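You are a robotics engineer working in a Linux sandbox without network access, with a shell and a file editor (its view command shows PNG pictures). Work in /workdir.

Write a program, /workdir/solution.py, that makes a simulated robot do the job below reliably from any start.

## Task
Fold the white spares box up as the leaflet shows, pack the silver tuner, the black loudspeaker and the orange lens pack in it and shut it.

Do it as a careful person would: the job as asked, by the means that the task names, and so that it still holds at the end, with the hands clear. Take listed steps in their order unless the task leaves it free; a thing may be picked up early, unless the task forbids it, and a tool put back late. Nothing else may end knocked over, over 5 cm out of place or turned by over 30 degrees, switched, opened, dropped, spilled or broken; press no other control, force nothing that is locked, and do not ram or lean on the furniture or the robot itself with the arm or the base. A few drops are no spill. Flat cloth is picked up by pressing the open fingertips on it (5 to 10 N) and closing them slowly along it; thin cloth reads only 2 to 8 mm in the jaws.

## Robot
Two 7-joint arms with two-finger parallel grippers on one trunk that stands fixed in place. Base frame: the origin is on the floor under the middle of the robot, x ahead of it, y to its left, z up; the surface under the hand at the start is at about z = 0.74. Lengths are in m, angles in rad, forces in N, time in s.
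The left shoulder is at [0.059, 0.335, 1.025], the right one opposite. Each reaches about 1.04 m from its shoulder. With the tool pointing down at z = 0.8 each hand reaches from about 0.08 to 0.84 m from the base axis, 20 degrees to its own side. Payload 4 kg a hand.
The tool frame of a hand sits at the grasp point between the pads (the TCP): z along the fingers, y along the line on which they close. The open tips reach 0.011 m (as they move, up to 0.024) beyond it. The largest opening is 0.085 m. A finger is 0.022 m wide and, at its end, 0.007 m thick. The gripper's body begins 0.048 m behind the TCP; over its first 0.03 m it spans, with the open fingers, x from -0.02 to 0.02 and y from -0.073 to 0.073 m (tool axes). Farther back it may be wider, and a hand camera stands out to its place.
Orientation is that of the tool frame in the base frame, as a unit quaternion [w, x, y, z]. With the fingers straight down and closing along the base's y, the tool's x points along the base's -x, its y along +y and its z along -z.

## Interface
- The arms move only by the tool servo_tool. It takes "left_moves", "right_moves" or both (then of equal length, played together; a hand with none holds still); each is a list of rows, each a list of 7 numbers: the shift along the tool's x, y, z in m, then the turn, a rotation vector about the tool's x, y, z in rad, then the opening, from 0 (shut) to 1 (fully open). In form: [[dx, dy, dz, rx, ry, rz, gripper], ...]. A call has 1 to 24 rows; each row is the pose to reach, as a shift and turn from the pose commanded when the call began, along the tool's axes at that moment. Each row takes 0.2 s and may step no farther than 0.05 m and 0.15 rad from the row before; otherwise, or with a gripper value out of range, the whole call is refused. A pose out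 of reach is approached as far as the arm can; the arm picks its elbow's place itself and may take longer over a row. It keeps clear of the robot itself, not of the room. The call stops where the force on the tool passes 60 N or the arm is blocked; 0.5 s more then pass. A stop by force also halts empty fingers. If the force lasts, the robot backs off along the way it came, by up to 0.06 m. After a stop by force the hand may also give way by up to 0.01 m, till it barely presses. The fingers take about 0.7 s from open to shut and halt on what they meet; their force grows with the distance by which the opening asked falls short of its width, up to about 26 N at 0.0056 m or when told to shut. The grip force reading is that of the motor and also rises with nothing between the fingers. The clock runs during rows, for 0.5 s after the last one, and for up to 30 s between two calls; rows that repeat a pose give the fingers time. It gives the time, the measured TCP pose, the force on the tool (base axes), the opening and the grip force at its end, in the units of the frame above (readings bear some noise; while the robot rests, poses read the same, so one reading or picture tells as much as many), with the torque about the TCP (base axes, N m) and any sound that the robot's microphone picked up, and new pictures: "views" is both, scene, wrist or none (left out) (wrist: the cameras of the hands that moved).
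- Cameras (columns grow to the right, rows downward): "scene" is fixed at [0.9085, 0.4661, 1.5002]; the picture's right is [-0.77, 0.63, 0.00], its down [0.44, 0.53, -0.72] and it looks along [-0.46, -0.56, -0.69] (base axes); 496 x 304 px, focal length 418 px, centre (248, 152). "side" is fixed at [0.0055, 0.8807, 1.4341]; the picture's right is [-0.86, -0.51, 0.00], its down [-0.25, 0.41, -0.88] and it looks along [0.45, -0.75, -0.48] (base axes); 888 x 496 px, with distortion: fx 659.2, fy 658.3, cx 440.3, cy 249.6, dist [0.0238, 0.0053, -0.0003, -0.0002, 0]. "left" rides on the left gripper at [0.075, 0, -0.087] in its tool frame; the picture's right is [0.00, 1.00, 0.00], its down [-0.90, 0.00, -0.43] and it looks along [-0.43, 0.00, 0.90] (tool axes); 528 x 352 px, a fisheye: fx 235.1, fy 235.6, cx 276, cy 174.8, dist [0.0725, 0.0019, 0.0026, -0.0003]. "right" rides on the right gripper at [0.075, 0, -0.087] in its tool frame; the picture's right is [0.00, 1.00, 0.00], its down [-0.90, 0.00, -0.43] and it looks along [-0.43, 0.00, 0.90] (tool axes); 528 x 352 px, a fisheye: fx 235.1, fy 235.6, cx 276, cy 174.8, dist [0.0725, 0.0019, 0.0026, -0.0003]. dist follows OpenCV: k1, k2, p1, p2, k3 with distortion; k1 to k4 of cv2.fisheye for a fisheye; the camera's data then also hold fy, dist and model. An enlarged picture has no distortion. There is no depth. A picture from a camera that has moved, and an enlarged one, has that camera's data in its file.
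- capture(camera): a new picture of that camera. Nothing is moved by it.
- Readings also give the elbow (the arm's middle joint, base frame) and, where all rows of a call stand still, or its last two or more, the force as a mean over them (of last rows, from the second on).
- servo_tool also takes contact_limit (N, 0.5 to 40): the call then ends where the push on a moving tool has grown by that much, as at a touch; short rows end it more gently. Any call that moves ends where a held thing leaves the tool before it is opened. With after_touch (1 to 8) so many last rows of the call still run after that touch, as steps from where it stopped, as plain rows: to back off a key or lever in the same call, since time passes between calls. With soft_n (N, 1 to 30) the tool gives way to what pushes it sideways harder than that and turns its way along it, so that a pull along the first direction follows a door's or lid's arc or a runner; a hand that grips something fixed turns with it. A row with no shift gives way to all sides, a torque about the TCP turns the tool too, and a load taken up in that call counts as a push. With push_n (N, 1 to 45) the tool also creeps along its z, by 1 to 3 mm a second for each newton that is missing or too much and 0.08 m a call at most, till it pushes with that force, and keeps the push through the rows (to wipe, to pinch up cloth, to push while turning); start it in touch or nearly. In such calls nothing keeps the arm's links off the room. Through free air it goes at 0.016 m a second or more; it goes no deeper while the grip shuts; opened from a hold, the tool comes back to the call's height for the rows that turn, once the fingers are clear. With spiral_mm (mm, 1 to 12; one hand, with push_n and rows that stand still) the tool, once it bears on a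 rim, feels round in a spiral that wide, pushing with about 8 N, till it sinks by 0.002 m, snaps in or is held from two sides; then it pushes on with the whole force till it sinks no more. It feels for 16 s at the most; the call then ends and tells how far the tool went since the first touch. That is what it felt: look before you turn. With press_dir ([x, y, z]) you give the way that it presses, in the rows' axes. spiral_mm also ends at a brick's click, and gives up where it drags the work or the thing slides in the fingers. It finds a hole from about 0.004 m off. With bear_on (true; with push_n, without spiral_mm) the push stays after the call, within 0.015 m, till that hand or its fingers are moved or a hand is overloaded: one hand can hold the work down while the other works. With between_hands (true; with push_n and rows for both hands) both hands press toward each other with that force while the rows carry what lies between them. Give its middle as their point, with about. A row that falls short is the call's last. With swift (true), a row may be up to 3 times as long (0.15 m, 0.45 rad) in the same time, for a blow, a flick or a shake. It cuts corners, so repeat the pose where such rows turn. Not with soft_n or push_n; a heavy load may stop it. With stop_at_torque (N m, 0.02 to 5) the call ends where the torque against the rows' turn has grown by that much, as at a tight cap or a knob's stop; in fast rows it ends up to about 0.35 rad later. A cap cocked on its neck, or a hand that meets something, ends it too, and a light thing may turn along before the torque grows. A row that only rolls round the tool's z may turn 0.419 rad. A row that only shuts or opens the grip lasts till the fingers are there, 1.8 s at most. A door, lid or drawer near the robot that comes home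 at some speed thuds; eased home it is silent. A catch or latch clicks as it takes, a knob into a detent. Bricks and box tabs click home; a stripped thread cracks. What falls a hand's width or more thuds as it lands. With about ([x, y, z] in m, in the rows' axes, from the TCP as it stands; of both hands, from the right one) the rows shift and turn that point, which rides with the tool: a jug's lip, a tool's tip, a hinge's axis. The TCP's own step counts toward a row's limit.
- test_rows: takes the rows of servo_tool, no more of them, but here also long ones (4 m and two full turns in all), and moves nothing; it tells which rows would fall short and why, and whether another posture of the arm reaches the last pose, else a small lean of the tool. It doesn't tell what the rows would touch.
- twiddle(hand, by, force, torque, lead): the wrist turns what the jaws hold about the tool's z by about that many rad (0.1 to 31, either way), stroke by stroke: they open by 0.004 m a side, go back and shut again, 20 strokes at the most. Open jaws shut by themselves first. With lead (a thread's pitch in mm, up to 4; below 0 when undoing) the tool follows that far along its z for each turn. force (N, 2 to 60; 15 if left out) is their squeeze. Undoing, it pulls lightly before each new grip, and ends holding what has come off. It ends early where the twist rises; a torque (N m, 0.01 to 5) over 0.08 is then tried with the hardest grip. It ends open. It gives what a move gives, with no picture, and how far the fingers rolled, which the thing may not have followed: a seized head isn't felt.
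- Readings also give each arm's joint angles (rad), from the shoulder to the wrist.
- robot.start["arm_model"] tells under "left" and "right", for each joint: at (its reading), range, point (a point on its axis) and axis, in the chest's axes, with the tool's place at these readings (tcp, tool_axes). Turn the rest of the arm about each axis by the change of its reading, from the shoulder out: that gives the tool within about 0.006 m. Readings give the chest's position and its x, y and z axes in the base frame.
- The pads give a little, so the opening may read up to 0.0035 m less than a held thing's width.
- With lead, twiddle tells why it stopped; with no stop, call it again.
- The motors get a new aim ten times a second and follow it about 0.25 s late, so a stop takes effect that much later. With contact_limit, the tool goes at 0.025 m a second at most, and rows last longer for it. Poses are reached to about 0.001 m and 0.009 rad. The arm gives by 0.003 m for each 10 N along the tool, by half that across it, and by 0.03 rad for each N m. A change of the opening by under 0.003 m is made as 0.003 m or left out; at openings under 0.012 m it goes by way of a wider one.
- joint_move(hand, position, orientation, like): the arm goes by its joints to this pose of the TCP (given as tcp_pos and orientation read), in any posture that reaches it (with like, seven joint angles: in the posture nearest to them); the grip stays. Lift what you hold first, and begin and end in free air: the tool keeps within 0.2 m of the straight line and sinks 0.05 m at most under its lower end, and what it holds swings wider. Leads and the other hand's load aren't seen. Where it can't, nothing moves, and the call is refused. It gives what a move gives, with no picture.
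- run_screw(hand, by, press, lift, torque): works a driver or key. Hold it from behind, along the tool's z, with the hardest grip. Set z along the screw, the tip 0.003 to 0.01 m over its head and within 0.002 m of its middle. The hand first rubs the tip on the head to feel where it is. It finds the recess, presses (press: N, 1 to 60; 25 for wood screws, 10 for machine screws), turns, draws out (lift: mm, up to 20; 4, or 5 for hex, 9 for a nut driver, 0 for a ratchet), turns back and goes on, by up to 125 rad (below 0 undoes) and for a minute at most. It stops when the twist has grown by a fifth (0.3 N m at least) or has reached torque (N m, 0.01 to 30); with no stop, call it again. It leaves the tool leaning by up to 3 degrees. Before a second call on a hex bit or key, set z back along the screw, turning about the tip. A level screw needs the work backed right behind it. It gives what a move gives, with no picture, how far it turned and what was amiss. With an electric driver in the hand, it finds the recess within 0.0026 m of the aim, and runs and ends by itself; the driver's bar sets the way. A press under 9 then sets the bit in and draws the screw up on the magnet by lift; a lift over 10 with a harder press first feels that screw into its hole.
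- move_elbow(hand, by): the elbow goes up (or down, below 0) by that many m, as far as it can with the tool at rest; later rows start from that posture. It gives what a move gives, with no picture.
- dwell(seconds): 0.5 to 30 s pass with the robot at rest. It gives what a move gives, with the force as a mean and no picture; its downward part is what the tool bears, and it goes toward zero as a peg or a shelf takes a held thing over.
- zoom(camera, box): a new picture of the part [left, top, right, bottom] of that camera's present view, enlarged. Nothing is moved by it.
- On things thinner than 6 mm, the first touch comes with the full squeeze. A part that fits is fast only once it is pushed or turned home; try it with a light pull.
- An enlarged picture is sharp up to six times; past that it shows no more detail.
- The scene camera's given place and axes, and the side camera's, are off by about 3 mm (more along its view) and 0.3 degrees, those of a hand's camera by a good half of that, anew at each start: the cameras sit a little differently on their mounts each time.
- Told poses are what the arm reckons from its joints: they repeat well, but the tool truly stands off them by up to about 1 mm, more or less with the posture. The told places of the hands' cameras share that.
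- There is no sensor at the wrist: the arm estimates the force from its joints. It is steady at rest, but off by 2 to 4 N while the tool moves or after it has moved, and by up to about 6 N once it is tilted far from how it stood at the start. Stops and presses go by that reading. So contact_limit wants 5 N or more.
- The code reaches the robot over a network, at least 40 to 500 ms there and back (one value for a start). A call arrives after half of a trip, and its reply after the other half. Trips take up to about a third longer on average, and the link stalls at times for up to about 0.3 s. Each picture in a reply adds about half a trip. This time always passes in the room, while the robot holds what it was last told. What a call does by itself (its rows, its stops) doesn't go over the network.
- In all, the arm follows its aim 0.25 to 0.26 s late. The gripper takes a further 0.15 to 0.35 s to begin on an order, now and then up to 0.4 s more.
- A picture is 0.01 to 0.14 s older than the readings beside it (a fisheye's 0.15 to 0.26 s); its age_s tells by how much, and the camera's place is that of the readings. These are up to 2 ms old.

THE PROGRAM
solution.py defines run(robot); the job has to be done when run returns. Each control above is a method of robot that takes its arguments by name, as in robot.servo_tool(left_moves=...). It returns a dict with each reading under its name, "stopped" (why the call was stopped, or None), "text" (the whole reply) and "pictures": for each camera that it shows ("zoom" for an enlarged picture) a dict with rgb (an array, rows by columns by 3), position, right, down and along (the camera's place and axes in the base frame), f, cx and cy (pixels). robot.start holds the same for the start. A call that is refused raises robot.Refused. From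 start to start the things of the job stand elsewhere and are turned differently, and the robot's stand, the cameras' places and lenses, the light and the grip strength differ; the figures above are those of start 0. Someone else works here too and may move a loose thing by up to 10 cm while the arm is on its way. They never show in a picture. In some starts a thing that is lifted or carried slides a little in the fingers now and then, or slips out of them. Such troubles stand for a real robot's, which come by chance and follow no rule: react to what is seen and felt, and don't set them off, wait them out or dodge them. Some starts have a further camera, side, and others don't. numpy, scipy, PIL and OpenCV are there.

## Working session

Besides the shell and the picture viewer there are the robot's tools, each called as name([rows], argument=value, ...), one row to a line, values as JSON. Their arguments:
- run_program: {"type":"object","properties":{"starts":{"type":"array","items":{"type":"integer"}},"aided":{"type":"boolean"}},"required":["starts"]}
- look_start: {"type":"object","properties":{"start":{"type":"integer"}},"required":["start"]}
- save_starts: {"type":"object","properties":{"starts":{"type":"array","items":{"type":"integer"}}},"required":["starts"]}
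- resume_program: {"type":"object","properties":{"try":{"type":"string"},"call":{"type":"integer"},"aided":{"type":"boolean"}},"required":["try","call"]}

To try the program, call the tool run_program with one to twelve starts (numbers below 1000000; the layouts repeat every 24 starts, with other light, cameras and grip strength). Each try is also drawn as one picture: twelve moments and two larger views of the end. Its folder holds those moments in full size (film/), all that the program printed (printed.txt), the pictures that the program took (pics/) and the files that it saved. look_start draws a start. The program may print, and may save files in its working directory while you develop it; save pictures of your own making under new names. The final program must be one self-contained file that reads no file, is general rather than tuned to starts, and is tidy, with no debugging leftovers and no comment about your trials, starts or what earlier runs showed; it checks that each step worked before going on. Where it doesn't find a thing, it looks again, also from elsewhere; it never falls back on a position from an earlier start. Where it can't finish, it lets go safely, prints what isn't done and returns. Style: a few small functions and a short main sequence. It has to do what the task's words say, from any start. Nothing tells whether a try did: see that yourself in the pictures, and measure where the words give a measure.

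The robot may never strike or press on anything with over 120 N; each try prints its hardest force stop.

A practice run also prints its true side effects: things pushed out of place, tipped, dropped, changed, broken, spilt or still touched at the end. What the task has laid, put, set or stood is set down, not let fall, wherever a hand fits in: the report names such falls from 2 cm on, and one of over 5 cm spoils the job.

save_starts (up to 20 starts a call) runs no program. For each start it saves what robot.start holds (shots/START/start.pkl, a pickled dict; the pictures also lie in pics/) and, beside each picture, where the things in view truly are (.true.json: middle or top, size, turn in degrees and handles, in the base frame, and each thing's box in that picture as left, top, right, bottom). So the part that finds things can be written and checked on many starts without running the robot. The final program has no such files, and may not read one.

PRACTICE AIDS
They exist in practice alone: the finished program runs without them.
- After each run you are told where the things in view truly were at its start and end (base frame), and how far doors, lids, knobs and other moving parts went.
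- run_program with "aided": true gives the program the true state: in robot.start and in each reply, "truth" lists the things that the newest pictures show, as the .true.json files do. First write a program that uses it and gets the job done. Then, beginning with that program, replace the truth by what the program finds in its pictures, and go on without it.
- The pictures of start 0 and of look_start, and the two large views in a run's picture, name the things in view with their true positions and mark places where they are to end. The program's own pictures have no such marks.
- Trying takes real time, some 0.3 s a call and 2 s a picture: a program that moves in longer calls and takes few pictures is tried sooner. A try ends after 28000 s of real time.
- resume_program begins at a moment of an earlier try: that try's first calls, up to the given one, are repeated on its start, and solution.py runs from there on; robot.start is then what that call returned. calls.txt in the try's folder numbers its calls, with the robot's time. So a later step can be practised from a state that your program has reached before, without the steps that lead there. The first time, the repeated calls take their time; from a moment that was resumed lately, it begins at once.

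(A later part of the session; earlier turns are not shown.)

run_program(starts=[0,6,19,17], aided=true)

```text
start 0: the program ran to its end; ended at 462 s after 232 calls; force stops 0; side effects: none; picture: runs/089_start0/film.png
truly, at the start (base frame, m): white spares box middle [0.559, -0.215, 0.741], turned -179.0 degrees; silver tuner middle [0.513, 0.183, 0.748], turned 106.0 degrees; white spares box inside top [0.559, -0.217, 0.743], turned -179.0 degrees; black loudspeaker middle [0.691, 0.078, 0.749], turned -34.0 degrees; orange lens pack middle [0.531, 0.071, 0.75], turned 28.0 degrees; white spares box right back ear middle [0.45, -0.323, 0.741], turned to 0.0 degrees (shut 90.0, open 0.0); white spares box right side middle [0.448, -0.217, 0.741], turned to 0.0 degrees (shut 90.0, open 0.0); white spares box back wall middle [0.561, -0.321, 0.741], turned to -0.0 degrees (shut 90.0, open 0.0); white spares box right lid wing middle [0.462, -0.428, 0.741], turned to 0.0 degrees (shut 90.0, open 0.0); black panel frame middle [0.516, 0.365, 0.744], turned -90.0 degrees; white spares box lid middle [0.563, -0.422, 0.741], turned to 0.0 degrees (shut 90.0, open 0.0); white spares box right front ear middle [0.446, -0.11, 0.741], turned to -0.0 degrees (shut 90.0, open 0.0); white spares box front wall middle [0.557, -0.109, 0.741], turned to -0.0 degrees (shut 90.0, open 0.0); white spares box left back ear middle [0.672, -0.319, 0.741], turned to 0.0 degrees (shut 90.0, open 0.0); white spares box left side middle [0.67, -0.213, 0.741], turned to 0.0 degrees (shut 90.0, open 0.0); small diffuser middle [0.696, 0.355, 0.761], turned -90.0 degrees
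truly, at the end (base frame, m): white spares box middle [0.551, -0.085, 0.741], turned -179.0 degrees; silver tuner middle [0.585, -0.062, 0.751], turned -178.0 degrees; white spares box inside top [0.551, -0.086, 0.743], turned -179.0 degrees; black loudspeaker middle [0.556, -0.125, 0.752], turned 0.0 degrees; orange lens pack middle [0.515, -0.066, 0.753], turned 2.0 degrees; white spares box wall top middle [0.55, -0.006, 0.791], turned to 85.7 degrees (shut 90.0, open 0.0); white spares box back wall middle [0.552, -0.167, 0.766], turned to 87.6 degrees (shut 90.0, open 0.0); white spares box front wall middle [0.55, -0.003, 0.766], turned to 89.4 degrees (shut 90.0, open 0.0); white spares box right back ear middle [0.493, -0.164, 0.766], turned to 89.5 degrees (shut 90.0, open 0.0); white spares box left back ear middle [0.611, -0.162, 0.766], turned to 89.5 degrees (shut 90.0, open 0.0); white spares box inner wall middle [0.55, -0.01, 0.767], turned to 93.5 degrees (shut 90.0, open 0.0); white spares box left front ear middle [0.607, -0.006, 0.766], turned to 89.6 degrees (shut 90.0, open 0.0); white spares box lid flap middle [0.55, -0.015, 0.764], turned to 84.8 degrees (shut 90.0, open 0.0); white spares box lid middle [0.551, -0.092, 0.787], turned to 94.8 degrees (shut 90.0, open 0.0); white spares box right front ear middle [0.493, -0.007, 0.766], turned to 89.6 degrees (shut 90.0, open 0.0); black panel frame middle [0.516, 0.365, 0.744], turned -90.0 degrees
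truly, parts that move: white spares box right back ear turns from 90 (shut) to 0 (open) degrees: 0 at the start, -78 to 168.9 on the way, 89.5 at the end; white spares box right side turns from 90 (shut) to 0 (open) degrees: 0 at the start, 0 to 160.9 on the way, 89.5 at the end; white spares box back wall turns from 90 (shut) to 0 (open) degrees: -0 at the start, -2.1 to 90.5 on the way, 87.6 at the end; white spares box right lid wing turns from 90 (shut) to 0 (open) degrees: 0 at the start, 0 to 166.7 on the way, 96.4 at the end; white spares box lid turns from 90 (shut) to 0 (open) degrees: 0 at the start, -1.1 to 94.8 on the way, 94.8 at the end; white spares box right front ear turns from 90 (shut) to 0 (open) degrees: -0 at the start, -78.1 to 169.4 on the way, 89.6 at the end; white spares box front wall turns from 90 (shut) to 0 (open) degrees: -0 at the start, -0 to 92.4 on the way, 89.4 at the end; white spares box left back ear turns from 90 (shut) to 0 (open) degrees: 0 at the start, -78.9 to 169.9 on the way, 89.5 at the end
The box is folded, packed and shut.

start 6: the program ran to its end; ended at 233 s after 120 calls; force stops 0; side effects: none; picture: runs/089_start6/film.png
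truly, at the start (base frame, m): white spares box middle [0.527, -0.063, 0.741], turned 168.0 degrees; silver tuner middle [0.386, 0.232, 0.748], turned -5.0 degrees; white spares box inside top [0.526, -0.065, 0.743], turned 168.0 degrees; black loudspeaker middle [0.353, 0.073, 0.749], turned -36.0 degrees; orange lens pack middle [0.582, 0.191, 0.75], turned -94.0 degrees; white spares box right back ear middle [0.396, -0.144, 0.741], turned to 0.0 degrees (shut 90.0, open 0.0); black panel frame middle [0.416, 0.415, 0.744], turned -90.0 degrees; white spares box back wall middle [0.505, -0.167, 0.741], turned to -0.0 degrees (shut 90.0, open 0.0); small diffuser middle [0.596, 0.405, 0.761], turned -90.0 degrees; white spares box right side middle [0.418, -0.04, 0.741], turned to 0.0 degrees (shut 90.0, open 0.0); white spares box right lid wing middle [0.385, -0.249, 0.741], turned to 0.0 degrees (shut 90.0, open 0.0); white spares box lid middle [0.484, -0.266, 0.741], turned to 0.0 degrees (shut 90.0, open 0.0); white spares box left back ear middle [0.614, -0.189, 0.741], turned to 0.0 degrees (shut 90.0, open 0.0); white spares box inner wall middle [0.56, 0.095, 0.741], turned to 0.0 degrees (shut 90.0, open 0.0); white spares box right front ear middle [0.44, 0.065, 0.741], turned to -0.0 degrees (shut 90.0, open 0.0); white spares box left side middle [0.635, -0.086, 0.741], turned to 0.0 degrees (shut 90.0, open 0.0)
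truly, at the end (base frame, m): white spares box middle [0.454, -0.196, 0.741], turned -179.0 degrees; silver tuner middle [0.386, 0.232, 0.748], turned -5.0 degrees; white spares box inside top [0.454, -0.197, 0.743], turned -179.0 degrees; black loudspeaker middle [0.353, 0.073, 0.749], turned -36.0 degrees; orange lens pack middle [0.582, 0.191, 0.75], turned -94.0 degrees; white spares box inner wall middle [0.451, -0.034, 0.742], turned to -0.0 degrees (shut 90.0, open 0.0); white spares box right back ear middle [0.393, -0.277, 0.769], turned to 85.9 degrees (shut 90.0, open 0.0); white spares box wall top middle [0.452, -0.062, 0.742], turned to -0.0 degrees (shut 90.0, open 0.0); white spares box left back ear middle [0.517, -0.275, 0.769], turned to 86.4 degrees (shut 90.0, open 0.0); white spares box front wall middle [0.452, -0.089, 0.742], turned to 0.1 degrees (shut 90.0, open 0.0); white spares box right side middle [0.365, -0.197, 0.766], turned to 83.9 degrees (shut 90.0, open 0.0); white spares box back wall middle [0.456, -0.302, 0.742], turned to 0.1 degrees (shut 90.0, open 0.0); white spares box right front ear middle [0.392, -0.117, 0.769], turned to 86.6 degrees (shut 90.0, open 0.0); white spares box left side middle [0.543, -0.194, 0.766], turned to 83.1 degrees (shut 90.0, open 0.0); white spares box left front ear middle [0.513, -0.12, 0.769], turned to 95.9 degrees (shut 90.0, open 0.0); white spares box lid middle [0.457, -0.403, 0.742], turned to -0.2 degrees (shut 90.0, open 0.0)
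truly, parts that move: white spares box right back ear turns from 90 (shut) to 0 (open) degrees: 0 at the start, -78.5 to 167.6 on the way, 85.9 at the end; white spares box back wall turns from 90 (shut) to 0 (open) degrees: -0 at the start, -0 to 0.3 on the way, 0.1 at the end; white spares box right side turns from 90 (shut) to 0 (open) degrees: 0 at the start, 0 to 161 on the way, 83.9 at the end; white spares box right lid wing turns from 90 (shut) to 0 (open) degrees: 0 at the start, 0 to 0.1 on the way, 0 at the end; white spares box lid turns from 90 (shut) to 0 (open) degrees: 0 at the start, -0.3 to 0 on the way, -0.2 at the end; white spares box left back ear turns from 90 (shut) to 0 (open) degrees: 0 at the start, -78.9 to 168.7 on the way, 86.4 at the end; white spares box inner wall turns from 90 (shut) to 0 (open) degrees: 0 at the start, 0 to 0 on the way, -0 at the end; white spares box right front ear turns from 90 (shut) to 0 (open) degrees: -0 at the start, -78.5 to 168.3 on the way, 86.6 at the end
Stopped: the box's far front ear would not fold. Not done: folding the tray, folding the lid, packing, shutting the box

start 19: the program ran to its end; ended at 469 s after 231 calls; force stops 0; side effects: none; picture: runs/089_start19/film.png
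truly, at the start (base frame, m): white spares box middle [0.637, -0.215, 0.741], turned -166.0 degrees; silver tuner middle [0.731, 0.062, 0.748], turned -29.0 degrees; white spares box inside top [0.637, -0.217, 0.743], turned -166.0 degrees; black loudspeaker middle [0.811, 0.141, 0.749], turned 87.0 degrees; orange lens pack middle [0.631, 0.024, 0.75], turned 88.0 degrees; white spares box right side middle [0.529, -0.242, 0.741], turned to 0.0 degrees (shut 90.0, open 0.0); white spares box right back ear middle [0.555, -0.345, 0.741], turned to 0.0 degrees (shut 90.0, open 0.0); white spares box right front ear middle [0.503, -0.138, 0.741], turned to -0.0 degrees (shut 90.0, open 0.0); black panel frame middle [0.616, 0.365, 0.744], turned -90.0 degrees; white spares box right lid wing middle [0.59, -0.444, 0.741], turned to 0.0 degrees (shut 90.0, open 0.0); white spares box back wall middle [0.663, -0.318, 0.741], turned to -0.0 degrees (shut 90.0, open 0.0); white spares box front wall middle [0.611, -0.112, 0.741], turned to -0.0 degrees (shut 90.0, open 0.0); white spares box wall top middle [0.604, -0.085, 0.741], turned to -0.0 degrees (shut 90.0, open 0.0); white spares box lid middle [0.687, -0.416, 0.741], turned to 0.0 degrees (shut 90.0, open 0.0); white spares box inner wall middle [0.598, -0.058, 0.741], turned to 0.0 degrees (shut 90.0, open 0.0); small diffuser middle [0.796, 0.355, 0.761], turned -90.0 degrees
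truly, at the end (base frame, m): white spares box middle [0.598, -0.162, 0.741], turned 180.0 degrees; silver tuner middle [0.731, 0.062, 0.748], turned -29.0 degrees; white spares box inside top [0.598, -0.164, 0.743], turned 180.0 degrees; black loudspeaker middle [0.811, 0.141, 0.749], turned 87.0 degrees; orange lens pack middle [0.631, 0.024, 0.75], turned 88.0 degrees; white spares box right lid wing middle [0.517, -0.355, 0.809], turned to 97.6 degrees (shut 90.0, open 0.0); white spares box lid middle [0.597, -0.359, 0.79], turned to -0.8 degrees (shut 90.0, open 0.0); white spares box right back ear middle [0.538, -0.24, 0.766], turned to 89.7 degrees (shut 90.0, open 0.0); white spares box left lid wing middle [0.676, -0.356, 0.809], turned to 99.3 degrees (shut 90.0, open 0.0); white spares box left back ear middle [0.657, -0.242, 0.766], turned to 85.8 degrees (shut 90.0, open 0.0); white spares box wall top middle [0.599, -0.083, 0.791], turned to 86.9 degrees (shut 90.0, open 0.0); white spares box back wall middle [0.597, -0.266, 0.751], turned to 23.3 degrees (shut 90.0, open 0.0); white spares box lid flap middle [0.596, -0.436, 0.839], turned to 50.8 degrees (shut 90.0, open 0.0); white spares box front wall middle [0.599, -0.08, 0.766], turned to 89.4 degrees (shut 90.0, open 0.0); white spares box right side middle [0.511, -0.161, 0.766], turned to 89.3 degrees (shut 90.0, open 0.0); white spares box inner wall middle [0.599, -0.087, 0.767], turned to 92.2 degrees (shut 90.0, open 0.0)
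truly, parts that move: white spares box right side turns from 90 (shut) to 0 (open) degrees: 0 at the start, -0.1 to 160.5 on the way, 89.3 at the end; white spares box right back ear turns from 90 (shut) to 0 (open) degrees: 0 at the start, -77.2 to 169.3 on the way, 89.7 at the end; white spares box right front ear turns from 90 (shut) to 0 (open) degrees: -0 at the start, -77.2 to 170.2 on the way, 89.6 at the end; white spares box right lid wing turns from 90 (shut) to 0 (open) degrees: 0 at the start, -0.2 to 167.8 on the way, 97.6 at the end; white spares box back wall turns from 90 (shut) to 0 (open) degrees: -0 at the start, -2.1 to 77.6 on the way, 23.3 at the end; white spares box front wall turns from 90 (shut) to 0 (open) degrees: -0 at the start, -0 to 92.4 on the way, 89.4 at the end; white spares box wall top turns from 90 (shut) to 0 (open) degrees: -0 at the start, -0 to 91.2 on the way, 86.9 at the end; white spares box lid turns from 90 (shut) to 0 (open) degrees: 0 at the start, -1 to 1.2 on the way, -0.8 at the end
Stopped: the box cannot be made out. Not done: folding the lid, packing, shutting the box

start 17: the program ran to its end; ended at 667 s after 311 calls; force stops 0; side effects: none; picture: runs/089_start17/film.png
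truly, at the start (base frame, m): white spares box middle [0.603, -0.179, 0.741], turned -142.0 degrees; silver tuner middle [0.774, -0.064, 0.748], turned 39.0 degrees; white spares box inside top [0.604, -0.18, 0.743], turned -142.0 degrees; black loudspeaker middle [0.656, 0.114, 0.749], turned 104.0 degrees; orange lens pack middle [0.865, 0.106, 0.75], turned -131.0 degrees; white spares box right side middle [0.516, -0.248, 0.741], turned to 0.0 degrees (shut 90.0, open 0.0); white spares box right front ear middle [0.45, -0.163, 0.741], turned to -0.0 degrees (shut 90.0, open 0.0); white spares box front wall middle [0.537, -0.095, 0.741], turned to -0.0 degrees (shut 90.0, open 0.0); white spares box wall top middle [0.52, -0.073, 0.741], turned to -0.0 degrees (shut 90.0, open 0.0); white spares box right back ear middle [0.582, -0.33, 0.741], turned to 0.0 degrees (shut 90.0, open 0.0); white spares box inner wall middle [0.503, -0.052, 0.741], turned to 0.0 degrees (shut 90.0, open 0.0); white spares box back wall middle [0.669, -0.262, 0.741], turned to -0.0 degrees (shut 90.0, open 0.0); white spares box left side middle [0.69, -0.11, 0.741], turned to 0.0 degrees (shut 90.0, open 0.0); white spares box left front ear middle [0.624, -0.025, 0.741], turned to -0.0 degrees (shut 90.0, open 0.0); white spares box right lid wing middle [0.655, -0.406, 0.741], turned to 0.0 degrees (shut 90.0, open 0.0); black panel frame middle [0.566, 0.365, 0.744], turned -90.0 degrees
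truly, at the end (base frame, m): white spares box middle [0.551, -0.065, 0.741], turned 179.0 degrees; silver tuner middle [0.755, -0.117, 0.748], turned 45.0 degrees; white spares box inside top [0.551, -0.067, 0.743], turned 179.0 degrees; black loudspeaker middle [0.546, -0.105, 0.752], turned 178.0 degrees; orange lens pack middle [0.865, 0.106, 0.75], turned -131.0 degrees; white spares box lid flap middle [0.548, -0.336, 0.842], turned to 52.4 degrees (shut 90.0, open 0.0); white spares box left side middle [0.638, -0.066, 0.766], turned to 89.5 degrees (shut 90.0, open 0.0); white spares box left back ear middle [0.61, -0.144, 0.766], turned to 89.2 degrees (shut 90.0, open 0.0); white spares box left lid wing middle [0.628, -0.258, 0.811], turned to 100.1 degrees (shut 90.0, open 0.0); white spares box left front ear middle [0.61, 0.013, 0.766], turned to 89.6 degrees (shut 90.0, open 0.0); white spares box lid middle [0.549, -0.261, 0.792], turned to -0.8 degrees (shut 90.0, open 0.0); white spares box right lid wing middle [0.47, -0.256, 0.811], turned to 99.0 degrees (shut 90.0, open 0.0); white spares box back wall middle [0.55, -0.169, 0.752], turned to 24.3 degrees (shut 90.0, open 0.0); white spares box wall top middle [0.552, 0.014, 0.791], turned to 87.0 degrees (shut 90.0, open 0.0); white spares box inner wall middle [0.552, 0.01, 0.767], turned to 92.2 degrees (shut 90.0, open 0.0); white spares box front wall middle [0.552, 0.017, 0.766], turned to 89.4 degrees (shut 90.0, open 0.0)
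truly, parts that move: white spares box right side turns from 90 (shut) to 0 (open) degrees: 0 at the start, -0.2 to 160.8 on the way, 89.5 at the end; white spares box right front ear turns from 90 (shut) to 0 (open) degrees: -0 at the start, -78 to 170.6 on the way, 89.6 at the end; white spares box front wall turns from 90 (shut) to 0 (open) degrees: -0 at the start, -0.1 to 92.1 on the way, 89.4 at the end; white spares box wall top turns from 90 (shut) to 0 (open) degrees: -0 at the start, -0 to 92.9 on the way, 87 at the end; white spares box right back ear turns from 90 (shut) to 0 (open) degrees: 0 at the start, -78 to 169.4 on the way, 87.7 at the end; white spares box inner wall turns from 90 (shut) to 0 (open) degrees: 0 at the start, 0 to 125.2 on the way, 92.2 at the end; white spares box back wall turns from 90 (shut) to 0 (open) degrees: -0 at the start, -2.1 to 78.7 on the way, 24.3 at the end; white spares box left side turns from 90 (shut) to 0 (open) degrees: 0 at the start, 0 to 161.1 on the way, 89.5 at the end
carry: the silver tuner is not in the jaws
carry: the silver tuner is not in the jaws
carry: the silver tuner is not in the jaws
carry: the silver tuner is not in the jaws
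carry: the silver tuner is not in the jaws
carry: the silver tuner is not in the jaws
carry: the silver tuner is not in the jaws
carry: the silver tuner is not in the jaws
carry: the silver tuner is not in the jaws
Stopped: not packed: silver tuner, orange lens pack. Not done: packing, shutting the box
```

```bash
ls /workdir/runs | tail -4
```

```text
089_start0
089_start17
089_start19
089_start6
```

```bash
cd /workdir; grep FIT runs/089_start6/log.txt | cut -c1-150; echo; grep FIT runs/089_start19/log.txt | cut -c1-150; echo; grep -n "THING\|pick_up\|carry" runs/089_start17/log.txt | sed -E 's/ R\[.*box/ box/' | cut -c1-150 | head -36
```

```text
[7] FIT calibrate:524 q0.77 at 526.5,-63.8,168.2 err -0.1,-0.5,-0.1 z2.0 
[10] FIT calibrate:524 q0.79 at 527.5,-63.8,168.2 err 0.9,-0.5,-0.1 z2.5 
[14] FIT inspect:504 q0.78 at 527.2,-64.2,168.0 err 0.6,-1.2,-0.4 
[16] FIT confirm:515 q0.84 at 525.2,-61.8,168.0 err -1.4,1.5,-0.3 
[24] FIT inspect:504 q0.76 at 470.0,-196.5,181.0 err 0.6,-0.1,-0.0 
[26] FIT confirm:515 q0.80 at 468.5,-196.0,181.0 err -0.9,0.4,-0.0 
[34] FIT inspect:504 q0.77 at 461.2,-195.2,181.0 err -0.1,-0.8,-0.0 
[36] FIT confirm:515 q0.77 at 461.8,-195.2,181.0 err 0.4,-0.8,-0.0 
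[63] FIT inspect:504 q0.74 at 456.5,-196.4,180.8 err -0.3,-0.6,0.1 NS 88(88) FS 86(87) NFE -37(-40) FFE -39(-40) NBE -40(-40) FBE -41(-40) 
[65] FIT confirm:515 q0.73 at 457.0,-196.4,180.8 err 0.2,-0.6,0.1 
[76] FIT inspect:504 q0.69 at 455.4,-197.3,180.8 err -0.4,-1.9,-0.1 NBE 88(86) FBE 67(86) 
[78] FIT confirm:515 q0.61 at 456.4,-195.8,180.8 err 0.6,-0.4,-0.1 
[89] FIT inspect:504 q0.68 at 456.2,-195.7,180.8 err 0.8,-0.3,-0.3 NFE 76(87) FFE 43(87) 
[91] FIT confirm:515 q0.59 at 456.2,-196.2,180.8 err 0.8,-0.8,-0.3 
[99] FIT inspect:504 q0.70 at 455.2,-196.6,180.8 err 0.4,-1.0,-0.1 NFE 79(87) FFE 61(91) 
[101] FIT confirm:515 q0.56 at 456.2,-196.1,180.8 err 1.4,-0.5,-0.1 
[109] FIT inspect:504 q0.70 at 455.0,-196.9,180.8 err 0.6,-1.3,-0.3 NFE 79(87) FFE 61(94) 
[111] FIT confirm:515 q0.59 at 456.0,-196.4,180.8 err 1.6,-0.8,-0.3 
[119] FIT inspect:504 q0.71 at 454.6,-196.8,180.8 err 1.0,-1.2,-0.3 NFE 79(87) FFE 61(96) 

[7] FIT calibrate:524 q0.82 at 635.5,-212.8,194.0 err -1.5,2.2,-0.1 z5.0 
[10] FIT calibrate:524 q0.81 at 638.0,-219.5,194.0 err 1.0,-4.5,-0.1 z4.0 
[14] FIT inspect:504 q0.80 at 636.5,-215.8,194.0 err -0.5,-0.8,-0.1 
[16] FIT confirm:515 q0.85 at 636.5,-213.8,194.0 err -0.5,1.2,-0.1 
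[24] FIT inspect:504 q0.75 at 605.5,-242.5,181.1 err -0.1,-0.7,-0.1 
[26] FIT confirm:515 q0.76 at 605.5,-243.5,181.1 err -0.1,-1.7,-0.1 
[63] FIT inspect:504 q0.72 at 598.5,-242.4,179.9 err 0.3,-1.2,-0.1 NS 89(88) FS 86(88) NFE -38(-40) FFE -37(-40) NBE -40(-40) FBE -40(-40) 
[65] FIT confirm:515 q0.72 at 598.5,-242.9,179.9 err 0.3,-1.7,-0.1 
[76] FIT inspect:504 q0.64 at 598.6,-243.1,180.0 err 0.4,-1.3,0.0 NBE 95(90) FBE 71(86) 
[78] FIT confirm:515 q0.49 at 598.1,-242.6,180.0 err -0.1,-0.8,0.0 
[89] FIT inspect:504 q0.64 at 596.2,-242.7,180.0 err -1.0,-0.9,0.0 NFE 79(89) FFE 48(89) 
[91] FIT confirm:515 q0.45 at 597.7,-241.7,180.0 err 0.5,0.1,0.0 
[99] FIT inspect:504 q0.65 at 595.9,-243.3,180.0 err -0.3,-1.5,0.0 NFE 82(89) FFE 85(91) 
[101] FIT confirm:515 q0.43 at 596.4,-241.8,180.0 err 0.2,0.0,0.0 
[134] FIT inspect:504 q0.72 at 591.1,-241.7,177.5 err -0.3,-1.1,-0.1 FW 46(52) WT 40(34) IW 72(73) 
[136] FIT confirm:515 q0.72 at 590.1,-239.7,177.5 err -1.3,0.9,-0.1 
[162] FIT inspect:504 q0.73 at 596.4,-239.5,177.6 err 0.2,-1.7,-0.3 FW 87(89) WT 88(90) IW 90(89) 
[164] FIT confirm:515 q0.70 at 597.4,-238.5,177.6 err 1.2,-0.7,-0.3 
[170] FIT inspect:504 q0.72 at 595.5,-159.0,179.8 err 0.1,-1.0,-0.1 
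[172] FIT confirm:515 q0.69 at 596.0,-159.0,179.8 err 0.6,-1.0,-0.1 
[182] FIT inspect:504 q0.60 at 596.5,-160.5,179.2 err 0.9,0.1,-0.4 BW 28(26) 
[186] FIT confirm:515 q0.57 at 598.0,-161.5,179.2 err 1.4,0.5,-0.2 
[226] FIT inspect:504 q0.41 at 599.3,-161.7,177.8 err 0.9,-0.1,-1.9 NW 124(98) FW 97(99) F 50(51) BW 47(23) 
[228] FIT inspect:504 q0.42 at 599.0,-161.5,178.0 err 0.6,0.1,-1.6 NW 122(98) FW 98(99) F 51(51) BW 46(23) 
[230] FIT inspect:504 q0.41 at 599.5,-163.5,177.8 err 1.1,-1.9,-1.9 NW 121(98) FW 96(99) F 54(51) BW 46(23) 

3:[5] THING silver tuner guess 782,-60 at 770,-65,39 err -4.0,-1.2,0
4:[5] THING black loudspeaker guess 658,128 at 657,116,104 err 1.2,2.0,0
5:[5] THING orange lens pack guess 874,116 at 865,107,41 err 0.4,1.4,-8
193:[196] THING silver tuner guess 782,-60 at 771,-67,39 err -3.2,-2.8,0
194:[196] THING black loudspeaker guess 658,132 at 658,116,105 err 1.6,1.5,1
195:[196] THING orange lens pack guess 874,116 at 865,107,41 err 0.4,1.0,-8
196:[198] 442s pick_up:868: L[-99,-180,75]F[-1,2,0]w85 box[1,1,1]y1t0 
197:[199] THING black loudspeaker guess 658,116 at 657,113,105 err 1.2,-1.1,1
198:[200] 444s pick_up:875: L[-99,-178,33]F[0,-1,0]w60 box[1,1,1]y1t0 
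199:[201] 446s pick_up:876: L[-100,-178,4]F[0,-1,2]w60 box[1,1,1]y1t0 
200:[202] 447s pick_up:879: L[-100,-178,5]F[0,0,2]w32g26 box[1,1,1]y1t0 
201:[203] 451s carry:895: L[2,42,32]F[0,1,-2]w32g26 box[1,1,1]y1t0 
203:[204] 453s carry:896: L[2,41,12]F[1,2,2]w32g26 box[1,1,1]y1t0 
204:[205] 455s carry:898: L[2,41,12]F[1,0,2]w41 box[1,1,1]y1t0 
208:[209] THING silver tuner guess 782,-60 at 773,-69,38 err -0.6,-5.0,-2
209:[209] THING orange lens pack guess 878,120 at 868,106,48 err 2.9,0.5,-1
210:[210] 468s pick_up:868: L[-222,-1,75]F[2,1,0]w85 box[1,1,1]y1t0 
211:[211] THING silver tuner guess 773,-69 at 770,-67,39 err -3.6,-2.8,0
212:[212] 470s pick_up:875: L[-219,-3,32]F[2,1,2]w80 box[1,1,1]y1t0 
213:[213] 472s pick_up:876: L[-219,-2,7]F[1,0,1]w80 box[1,1,1]y1t0 
214:[214] 473s pick_up:879: L[-219,-3,8]F[2,1,1]w64g32 box[1,1,1]y1t0 
215:[215] 475s pick_up:881: L[-218,-3,7]F[1,0,-2]w80 box[1,1,1]y1t0 
219:[219] THING silver tuner guess 778,-64 at 771,-76,42 err -2.8,-5.0,2
220:[219] THING orange lens pack guess 874,116 at 865,107,41 err 0.4,1.4,-8
221:[220] 488s pick_up:868: L[-220,7,74]F[2,1,1]w85 box[1,1,1]y1t0 
222:[221] THING silver tuner guess 771,-76 at 770,-74,40 err -3.9,-3.5,0
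223:[222] 491s pick_up:875: L[-219,5,32]F[0,0,2]w80 box[1,1,1]y1t0 
224:[223] 492s pick_up:876: L[-219,5,7]F[1,-2,0]w80 box[1,1,1]y1t0 
225:[224] 494s pick_up:879: L[-219,5,8]F[2,-1,2]w64g31 box[1,1,1]y1t0 
226:[225] 496s pick_up:881: L[-218,5,6]F[2,1,0]w80 box[1,1,1]y1t0 
230:[229] THING silver tuner guess 778,-72 at 766,-77,39 err -4.6,-2.2,-2
231:[229] THING orange lens pack guess 874,116 at 865,107,51 err 0.0,1.0,2
232:[230] 510s pick_up:868: L[-215,7,75]F[1,1,1]w85 box[1,1,1]y1t0 
233:[231] THING silver tuner guess 766,-77 at 767,-79,42 err -4.2,-4.1,1
234:[232] 512s pick_up:875: L[-215,9,31]F[1,1,0]w80 box[1,1,1]y1t0 
235:[233] 514s pick_up:876: L[-215,10,6]F[2,0,-1]w80 box[1,1,1]y1t0 
```

```bash
cd /workdir; sed -n 202p runs/089_start17/log.txt; sed -n '/^\[101\]/,/^\[162\]/p' runs/089_start19/log.txt | sed -E 's/ R\[[^ ]*,[45]\]F\[[-0-9]*,[-0-9]*,[23][0-9]\]w0//; s/raise_front|roll_front//' | cut -c1-130; cd runs/089_start19;  python3 - <<'E'
import cv2,numpy as np
I=[cv2.imread(f'fit{n:03d}.png') for n in (89,182,226)]; w=max(a.shape[1] for a in I)
cv2.imwrite('/workdir/view/a.png',np.vstack([np.pad(i,((0,0),(0,w-i.shape[1]),(0,0))) for i in I]))
E
```

```text
   > stopped in row 4 (left hand): the force on the tool changed by as much as was asked; the commanded pose now lies on the row's line, as far along as the tool got
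[101] FIT confirm:515 q0.43 at 596.4,-241.8,180.0 err 0.2,0.0,0.0 
[102] 205s press:581: L[0,-271,151]F[0,1,1]w0 box[0,-1,1]y0t0 
[103] 206s press:583: L[0,-271,151]F[0,1,1]w0 box[0,-1,1]y0t0 
[105] 215s :752: L[1,-205,16]F[0,0,0]w0 box[0,-1,1]y0t0 
[106] 217s :753: L[-1,-198,0]F[2,-14,6]w0 box[-1,-2,1]y0t0 
[107] 220s :754: L[-1,-170,41]F[0,-4,4]w0 box[-1,-2,1]y0t0 WT=22 IW=45 
[108] 224s :755: L[1,-196,7]F[0,2,2]w0 box[-1,-1,1]y0t0 WT=7 IW=19 
[109] 228s :758: L[1,-76,58]F[0,-1,2]w53 box[-1,-1,1]y0t0 NFE=106 FW=92 WT=18 IW=35 FFE=100 
[110] 230s :772: L[1,-67,51]F[1,-1,6]w46 box[-1,-1,1]y0t0 NFE=111 WT=30 IW=44 FFE=103 
[111] 232s :772: L[1,-66,44]F[1,-1,10]w44 box[-1,-1,1]y0t0 NFE=113 WT=40 IW=48 
[112] 233s :772: L[0,-66,45]F[4,-5,18]w39g6 box[-1,-2,1]y0t0 NFE=109 WT=34 IW=60 
[113] 234s :772: L[1,-69,46]F[7,-9,26]w30g8 box[-1,-2,1]y0t0 NFE=104 WT=27 IW=75 FFE=100 FS=82 
[114] 236s :772: L[0,-68,44]F[9,-9,32]w34g13 box[-1,-2,1]y0t0 NS=85 NFE=100 WT=20 IW=92 FFE=96 
[115] 238s :772: L[2,-67,12]F[-2,3,3]w38g18 box[-1,-2,1]y0t0 NS=87 NFE=89 FW=87 WT=24 IW=111 FFE=89 FS=86 
   > stopped in row 3 (left hand): the held thing left the tool; the commanded pose is now the measured one
[117] 241s :772: L[1,-68,6]F[2,-4,5]w35g5 box[-1,-1,1]y0t0 WT=28 IW=114 
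[118] 242s :772: L[1,-69,4]F[1,1,-1]w32g11 box[-1,-1,1]y0t0 FW=89 WT=24 IW=121 
[119] 244s :772: L[1,-74,5]F[-1,1,-7]w22g26 box[0,-1,1]y0t0 FW=90 WT=30 IW=130 FS=88 
[120] 246s :772: L[0,-74,9]F[2,1,-5]w21g11 box[0,-1,1]y0t0 WT=34 IW=128 
[121] 247s :772: L[-1,-76,12]F[-1,4,-3]w18 box[0,-2,1]y0t0 NS=88 WT=40 IW=125 
[122] 248s :772: L[-1,-77,12]F[-1,5,-2]w15g10 box[0,-2,1]y0t0 WT=44 
[123] 250s :774: L[-1,-80,12]F[-1,4,2]w11g14 box[0,-2,1]y0t0 WT=53 IW=124 
[124] 253s :776: L[-10,-90,6]F[-2,-18,-1]w9g6 R[53,-68,67]F[3,18,11]w0 box[-7,-11,2]y-1t1 WT=60 IW=120 
[125] 255s :778: L[-10,-90,4]F[-2,-17,-3]w9g6 R[53,-68,54]F[0,17,11]w0 box[-7,-11,2]y-1t1 
[126] 256s :778: L[-10,-90,4]F[-2,-17,-3]w9g5 R[53,-68,48]F[-1,16,10]w0 box[-7,-11,2]y-1t1 
[127] 258s :778: L[-10,-90,4]F[-2,-17,-3]w9g6 R[53,-68,41]F[-1,15,11]w0 box[-7,-11,2]y-1t0 
[128] 259s :778: L[-9,-90,4]F[-3,-16,-2]w9g6 R[52,-68,36]F[0,17,16]w0 box[-7,-11,2]y-1t0 
[129] 260s :778: L[-9,-90,4]F[-5,-14,-3]w10g6 R[50,-68,34]F[1,18,24]w0 box[-7,-11,1]y-1t0 
[130] 262s :782: L[-3,-80,11]F[-3,-1,2]w85 R[54,-77,27]F[1,4,12]w0 box[3,-23,2]y-2t0 WT=47 IW=112 
[131] 264s :783: L[-1,-77,12]F[-1,1,1]w85 R[62,60,89]F[-2,-1,0]w0 box[6,-7,1]y-2t0 FW=52 WT=34 IW=74 
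[132] 265s let_go:594: L[-2,-78,88]F[0,1,0]w85 R[61,60,89]F[0,-2,2]w0 box[6,-5,1]y-2t0 
[133] 270s inspect:500: L[-1,-269,150]F[0,1,-1]w0 R[14,91,218]F[0,-1,1]w0 box[6,-5,1]y-2t0 
[134] FIT inspect:504 q0.72 at 591.1,-241.7,177.5 err -0.3,-1.1,-0.1 FW 46(52) WT 40(34) IW 72(73) 
[135] 275s hold:713: L[5,-265,150]F[0,1,-1]w0 R[-1,30,76]F[-1,0,0]w0 box[0,-1,1]y0t0 
[136] FIT confirm:515 q0.72 at 590.1,-239.7,177.5 err -1.3,0.9,-0.1 
[137] 278s press:581: L[5,-266,150]F[0,1,-1]w0 box[0,-1,1]y0t0 
[138] 279s press:583: L[5,-265,150]F[0,1,-1]w0 box[0,-1,1]y0t0 
[139] 285s :757: L[-1,-163,7]F[0,2,1]w0 box[0,-1,1]y0t0 
[140] 289s :758: L[0,-75,56]F[1,1,0]w53 box[0,-1,1]y0t0 FW=73 
[141] 290s :772: L[-2,-66,48]F[1,-1,4]w45 box[0,-1,1]y0t0 FW=88 
[142] 292s :772: L[-1,-67,37]F[0,0,4]w45 box[0,-1,1]y0t0 FW=86 
[143] 293s :772: L[-2,-68,30]F[1,-1,5]w36 box[0,-1,1]y0t0 FW=90 WT=38 IW=86 
[144] 295s :772: L[-1,-71,26]F[-3,-2,2]w29 box[0,-1,1]y0t0 FW=89 WT=42 IW=99 
[145] 296s :772: L[-2,-70,21]F[-1,-4,6]w29g3 box[0,-1,1]y0t0 FW=90 WT=44 IW=102 
[146] 298s :772: L[-2,-68,12]F[-1,-2,5]w34g9 box[0,-1,1]y0t0 FW=88 WT=42 IW=104 
[147] 299s :772: L[-2,-68,7]F[-1,-3,6]w36g5 box[0,-1,1]y0t0 IW=101 
[148] 301s :772: L[-1,-70,5]F[-3,-2,0]w30g4 box[0,-1,1]y0t0 WT=38 IW=112 
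[149] 302s :772: L[-1,-72,6]F[-4,-1,-4]w26g4 box[0,-1,1]y0t0 WT=45 
[150] 304s :772: L[0,-74,8]F[-1,-2,1]w21 box[0,-1,1]y0t0 FW=90 IW=119 
[151] 306s :772: L[0,-76,11]F[1,-1,0]w18 box[0,-1,1]y0t0 
[152] 307s :772: L[-1,-78,12]F[1,3,2]w14g4 box[0,-1,1]y0t0 WT=50 IW=122 
[153] 309s :774: L[-1,-80,11]F[0,3,4]w10g8 box[0,-1,1]y0t0 WT=57 
[154] 312s :776: L[-10,-91,5]F[-3,-19,0]w9g8 R[53,-67,67]F[-1,19,11]w0 box[-6,-12,2]y-2t0 WT=60 IW=120 
[155] 314s :778: L[-5,-84,5]F[-10,2,2]w9g7 R[57,-79,56]F[8,1,16]w0 box[-5,-4,2]y0t0 
[156] 315s :778: L[-5,-84,5]F[-9,2,2]w10g8 R[56,-79,55]F[10,2,27]w0 box[-5,-4,2]y0t0 WT=65 IW=115 
   > heard: click, click
[157] 317s :778: L[-5,-84,4]F[-10,3,1]w10g8 R[56,-78,53]F[14,4,40]w0 box[-5,-4,2]y0t0 WT=81 IW=99 
[158] 318s :782: L[0,-77,12]F[0,2,0]w85 R[56,-80,52]F[11,1,37]w0 box[-5,-4,4]y0t2 WT=91 IW=89 
[159] 320s :783: L[-1,-77,12]F[0,1,0]w85 R[62,60,89]F[0,-2,-1]w0 box[-5,-4,2]y0t0 
[160] 322s let_go:594: L[-3,-76,90]F[0,0,0]w85 R[61,60,89]F[-2,-1,0]w0 box[-5,-4,2]y0t0 
[161] 327s inspect:500: L[-2,-269,149]F[0,2,-1]w0 R[14,91,219]F[-2,-1,-1]w0 box[-5,-4,2]y0t0 
[162] FIT inspect:504 q0.73 at 596.4,-239.5,177.6 err 0.2,-1.7,-0.3 FW 87(89) WT 88(90) IW 90(89) 
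```

View /workdir/view/a.png

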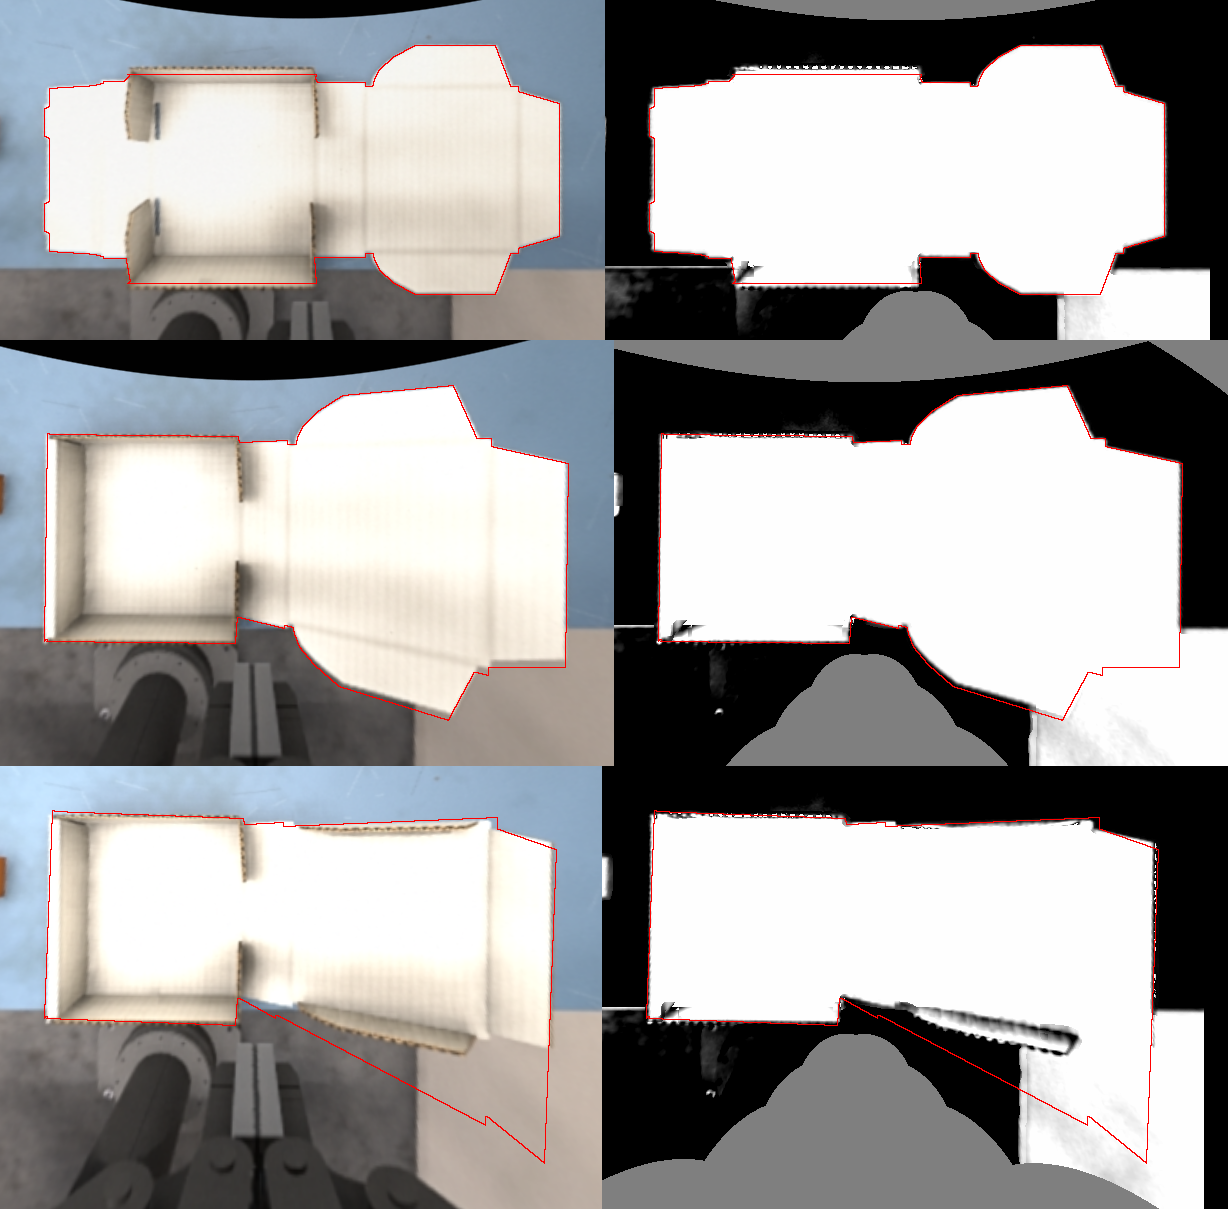

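```bash
cd /workdir; for s in 0 17; do echo start $s; grep -E "roll_front|raise_front|heard" runs/089_start$s/log.txt | sed -E 's/ R\[[^ ]*,[45]\]F\[[-0-9]*,[-0-9]*,[23][0-9]\]w0//; s/raise_front|roll_front//' | cut -c1-130; done; grep -B1 -A3 "front ear.*FIT\|FIT.*NFE" runs/089_start0/log.txt | grep FIT | cut -c1-150
```

```text
start 0
[84] 166s :752: L[1,-205,15]F[0,1,-1]w0 box[1,1,1]y0t0 
[85] 168s :753: L[0,-194,-1]F[5,-12,6]w0 box[1,0,1]y0t0 
[86] 170s :754: L[-1,-169,40]F[0,-6,3]w0 box[1,0,1]y0t0 WT=29 IW=33 
[87] 174s :755: L[0,-196,7]F[-1,1,-3]w0 box[1,0,1]y0t0 WT=11 IW=12 
[88] 179s :758: L[1,-76,56]F[-2,-2,0]w53 box[1,0,1]y0t0 NFE=108 FW=92 WT=25 IW=24 FFE=104 
[89] 180s :772: L[1,-65,50]F[0,-1,4]w47 box[1,0,1]y0t0 WT=41 IW=29 
[90] 182s :772: L[1,-63,45]F[2,0,11]w48g4 box[1,0,1]y0t0 WT=48 IW=34 
[91] 184s :772: L[1,-63,44]F[5,-3,19]w41g14 box[1,0,1]y0t0 NFE=105 FS=82 WT=42 IW=53 
[92] 185s :772: L[1,-65,47]F[9,-6,26]w33g18 box[1,0,1]y-1t0 NFE=102 WT=32 IW=69 FFE=101 
[93] 186s :772: L[1,-64,44]F[11,-8,32]w37g19 box[1,0,1]y-1t0 NFE=100 WT=26 IW=82 FFE=99 
[95] 189s :772: L[1,-66,11]F[1,3,2]w34 box[1,0,1]y0t0 NS=87 NFE=89 FW=87 FS=87 WT=47 IW=99 FFE=89 
[96] 190s :772: L[-1,-67,4]F[1,1,3]w34 box[1,0,1]y0t0 WT=45 IW=101 
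[97] 192s :772: L[0,-69,5]F[0,0,-7]w28g4 box[1,-1,1]y0t0 FW=89 WT=40 IW=114 
[99] 195s :772: L[0,-72,9]F[0,3,1]w26 box[0,0,1]y-1t0 WT=44 IW=117 
[100] 196s :772: L[2,-74,9]F[0,4,-2]w22 box[0,0,1]y-1t0 IW=123 
[101] 198s :772: L[2,-76,10]F[0,5,-3]w18g3 box[0,0,1]y-1t0 WT=47 
[102] 199s :772: L[2,-77,10]F[-1,6,-1]w14g3 box[0,0,1]y-1t0 WT=54 
[103] 201s :774: L[3,-78,9]F[1,7,-1]w12g12 box[0,0,1]y-1t0 WT=59 IW=120 
[104] 204s :776: L[0,-81,9]F[1,1,2]w12g12 R[56,-78,61]F[2,0,2]w0 box[-2,-2,1]y0t0 
[105] 206s :778: L[0,-81,9]F[0,1,0]w12g12 R[55,-77,56]F[5,2,19]w0 box[-2,-2,1]y0t0 
[106] 207s :778: L[0,-81,9]F[-1,2,0]w12g12 R[55,-78,55]F[8,4,32]w0 box[-2,-2,1]y0t0 WT=62 IW=118 
   > heard: click, click
[107] 208s :778: L[0,-81,8]F[-3,2,0]w12g13 R[55,-76,53]F[11,7,43]w0 box[-2,-2,2]y0t0 WT=82 IW=98 
[108] 210s :782: L[1,-80,9]F[1,2,-1]w85 R[54,-79,52]F[8,4,39]w0 box[-3,-3,4]y0t2 NS=90 FS=90 WT=93 IW=88 
[109] 212s :783: L[0,-79,10]F[1,1,-1]w85 R[61,60,90]F[-1,0,2]w0 box[-2,-3,2]y0t0 
start 17
[103] 226s :752: L[1,-205,15]F[1,1,2]w0 box[0,0,1]y0t0 
[104] 228s :753: L[0,-196,-1]F[4,-17,9]w0 box[0,-1,1]y0t0 
[105] 231s :754: L[0,-172,43]F[2,-10,8]w0 box[-1,0,1]y0t0 WT=28 IW=34 
[106] 235s :755: L[1,-196,7]F[1,1,1]w0 box[-1,0,1]y0t0 WT=10 IW=13 
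[107] 240s :758: L[1,-76,58]F[1,-4,2]w53 box[-1,0,1]y0t0 NFE=108 FW=92 WT=24 IW=25 FFE=99 
[108] 242s :772: L[1,-67,51]F[2,-3,7]w47 box[-1,0,1]y0t0 NFE=110 WT=38 IW=32 
[109] 243s :772: L[1,-65,44]F[3,-5,12]w47g4 box[-1,0,1]y0t0 NFE=108 WT=35 IW=54 
[110] 245s :772: L[0,-65,43]F[7,-4,21]w42g11 box[-1,0,1]y0t0 NFE=102 WT=25 IW=77 FS=81 FFE=97 
[111] 246s :772: L[0,-70,30]F[2,-3,8]w28g4 box[-1,0,1]y0t0 NFE=92 WT=37 IW=99 FS=85 FFE=92 
[112] 248s :772: L[1,-69,21]F[2,-2,5]w30g4 box[-1,0,1]y0t0 NFE=90 FW=89 IW=109 FFE=90 
[113] 249s :772: L[1,-67,11]F[2,-3,4]w34 box[-1,0,1]y0t0 WT=33 IW=110 
[114] 251s :772: L[1,-67,5]F[2,-2,2]w34 box[-1,0,1]y0t0 WT=31 
[115] 253s :772: L[1,-68,4]F[2,2,-5]w31g6 box[-1,0,1]y0t0 WT=30 IW=118 
[117] 256s :772: L[-1,-72,11]F[-1,-1,2]w26g4 box[-1,-1,1]y0t0 NS=87 WT=31 IW=125 FS=87 
[118] 258s :772: L[1,-74,11]F[0,-2,1]w22g4 box[-1,-1,1]y0t0 WT=39 IW=123 
[119] 260s :772: L[2,-76,12]F[1,-4,1]w19g6 box[-1,-1,1]y0t0 WT=43 
[120] 262s :772: L[2,-78,12]F[0,-2,2]w15g7 box[-1,-1,1]y0t0 WT=51 
[121] 263s :774: L[2,-80,11]F[2,-3,4]w12g13 box[-1,-1,1]y0t0 FW=91 WT=58 IW=121 
[122] 267s :776: L[2,-78,11]F[1,0,3]w12g12 R[56,-78,61]F[0,0,0]w0 box[-1,1,1]y0t0 WT=60 
[123] 269s :778: L[2,-78,11]F[0,1,3]w12g12 R[56,-77,56]F[4,4,19]w0 box[-1,1,1]y0t0 IW=119 
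[124] 270s :778: L[2,-78,10]F[-1,2,2]w12g13 R[56,-77,55]F[7,6,31]w0 box[-1,1,1]y0t0 WT=63 IW=116 
   > heard: click, click
[125] 272s :778: L[2,-78,9]F[-3,2,0]w12g13 R[56,-76,53]F[10,8,43]w0 box[-1,1,2]y0t0 NS=89 WT=83 IW=98 FS=89 
[126] 274s :782: L[2,-77,12]F[0,1,0]w85 R[55,-79,52]F[8,4,39]w0 box[-2,1,5]y0t2 WT=93 IW=88 
[127] 276s :783: L[2,-77,12]F[0,1,0]w85 R[62,59,90]F[0,0,0]w0 box[-2,1,2]y0t0 
[52] FIT inspect:504 q0.71 at 559.4,-196.7,180.8 err 0.2,1.3,0.1 NS 90(88) FS 87(87) NFE -38(-40) FFE -40(-39) NBE -40(-40) FBE -40(-39) 
[54] FIT confirm:515 q0.70 at 559.4,-196.7,180.8 err 0.2,1.3,0.1 
[78] FIT inspect:504 q0.62 at 559.5,-197.5,180.8 err 0.7,0.3,0.1 NFE 79(87) FFE 85(85) 
[80] FIT confirm:515 q0.46 at 559.5,-197.0,180.8 err 0.7,0.8,0.1 
```

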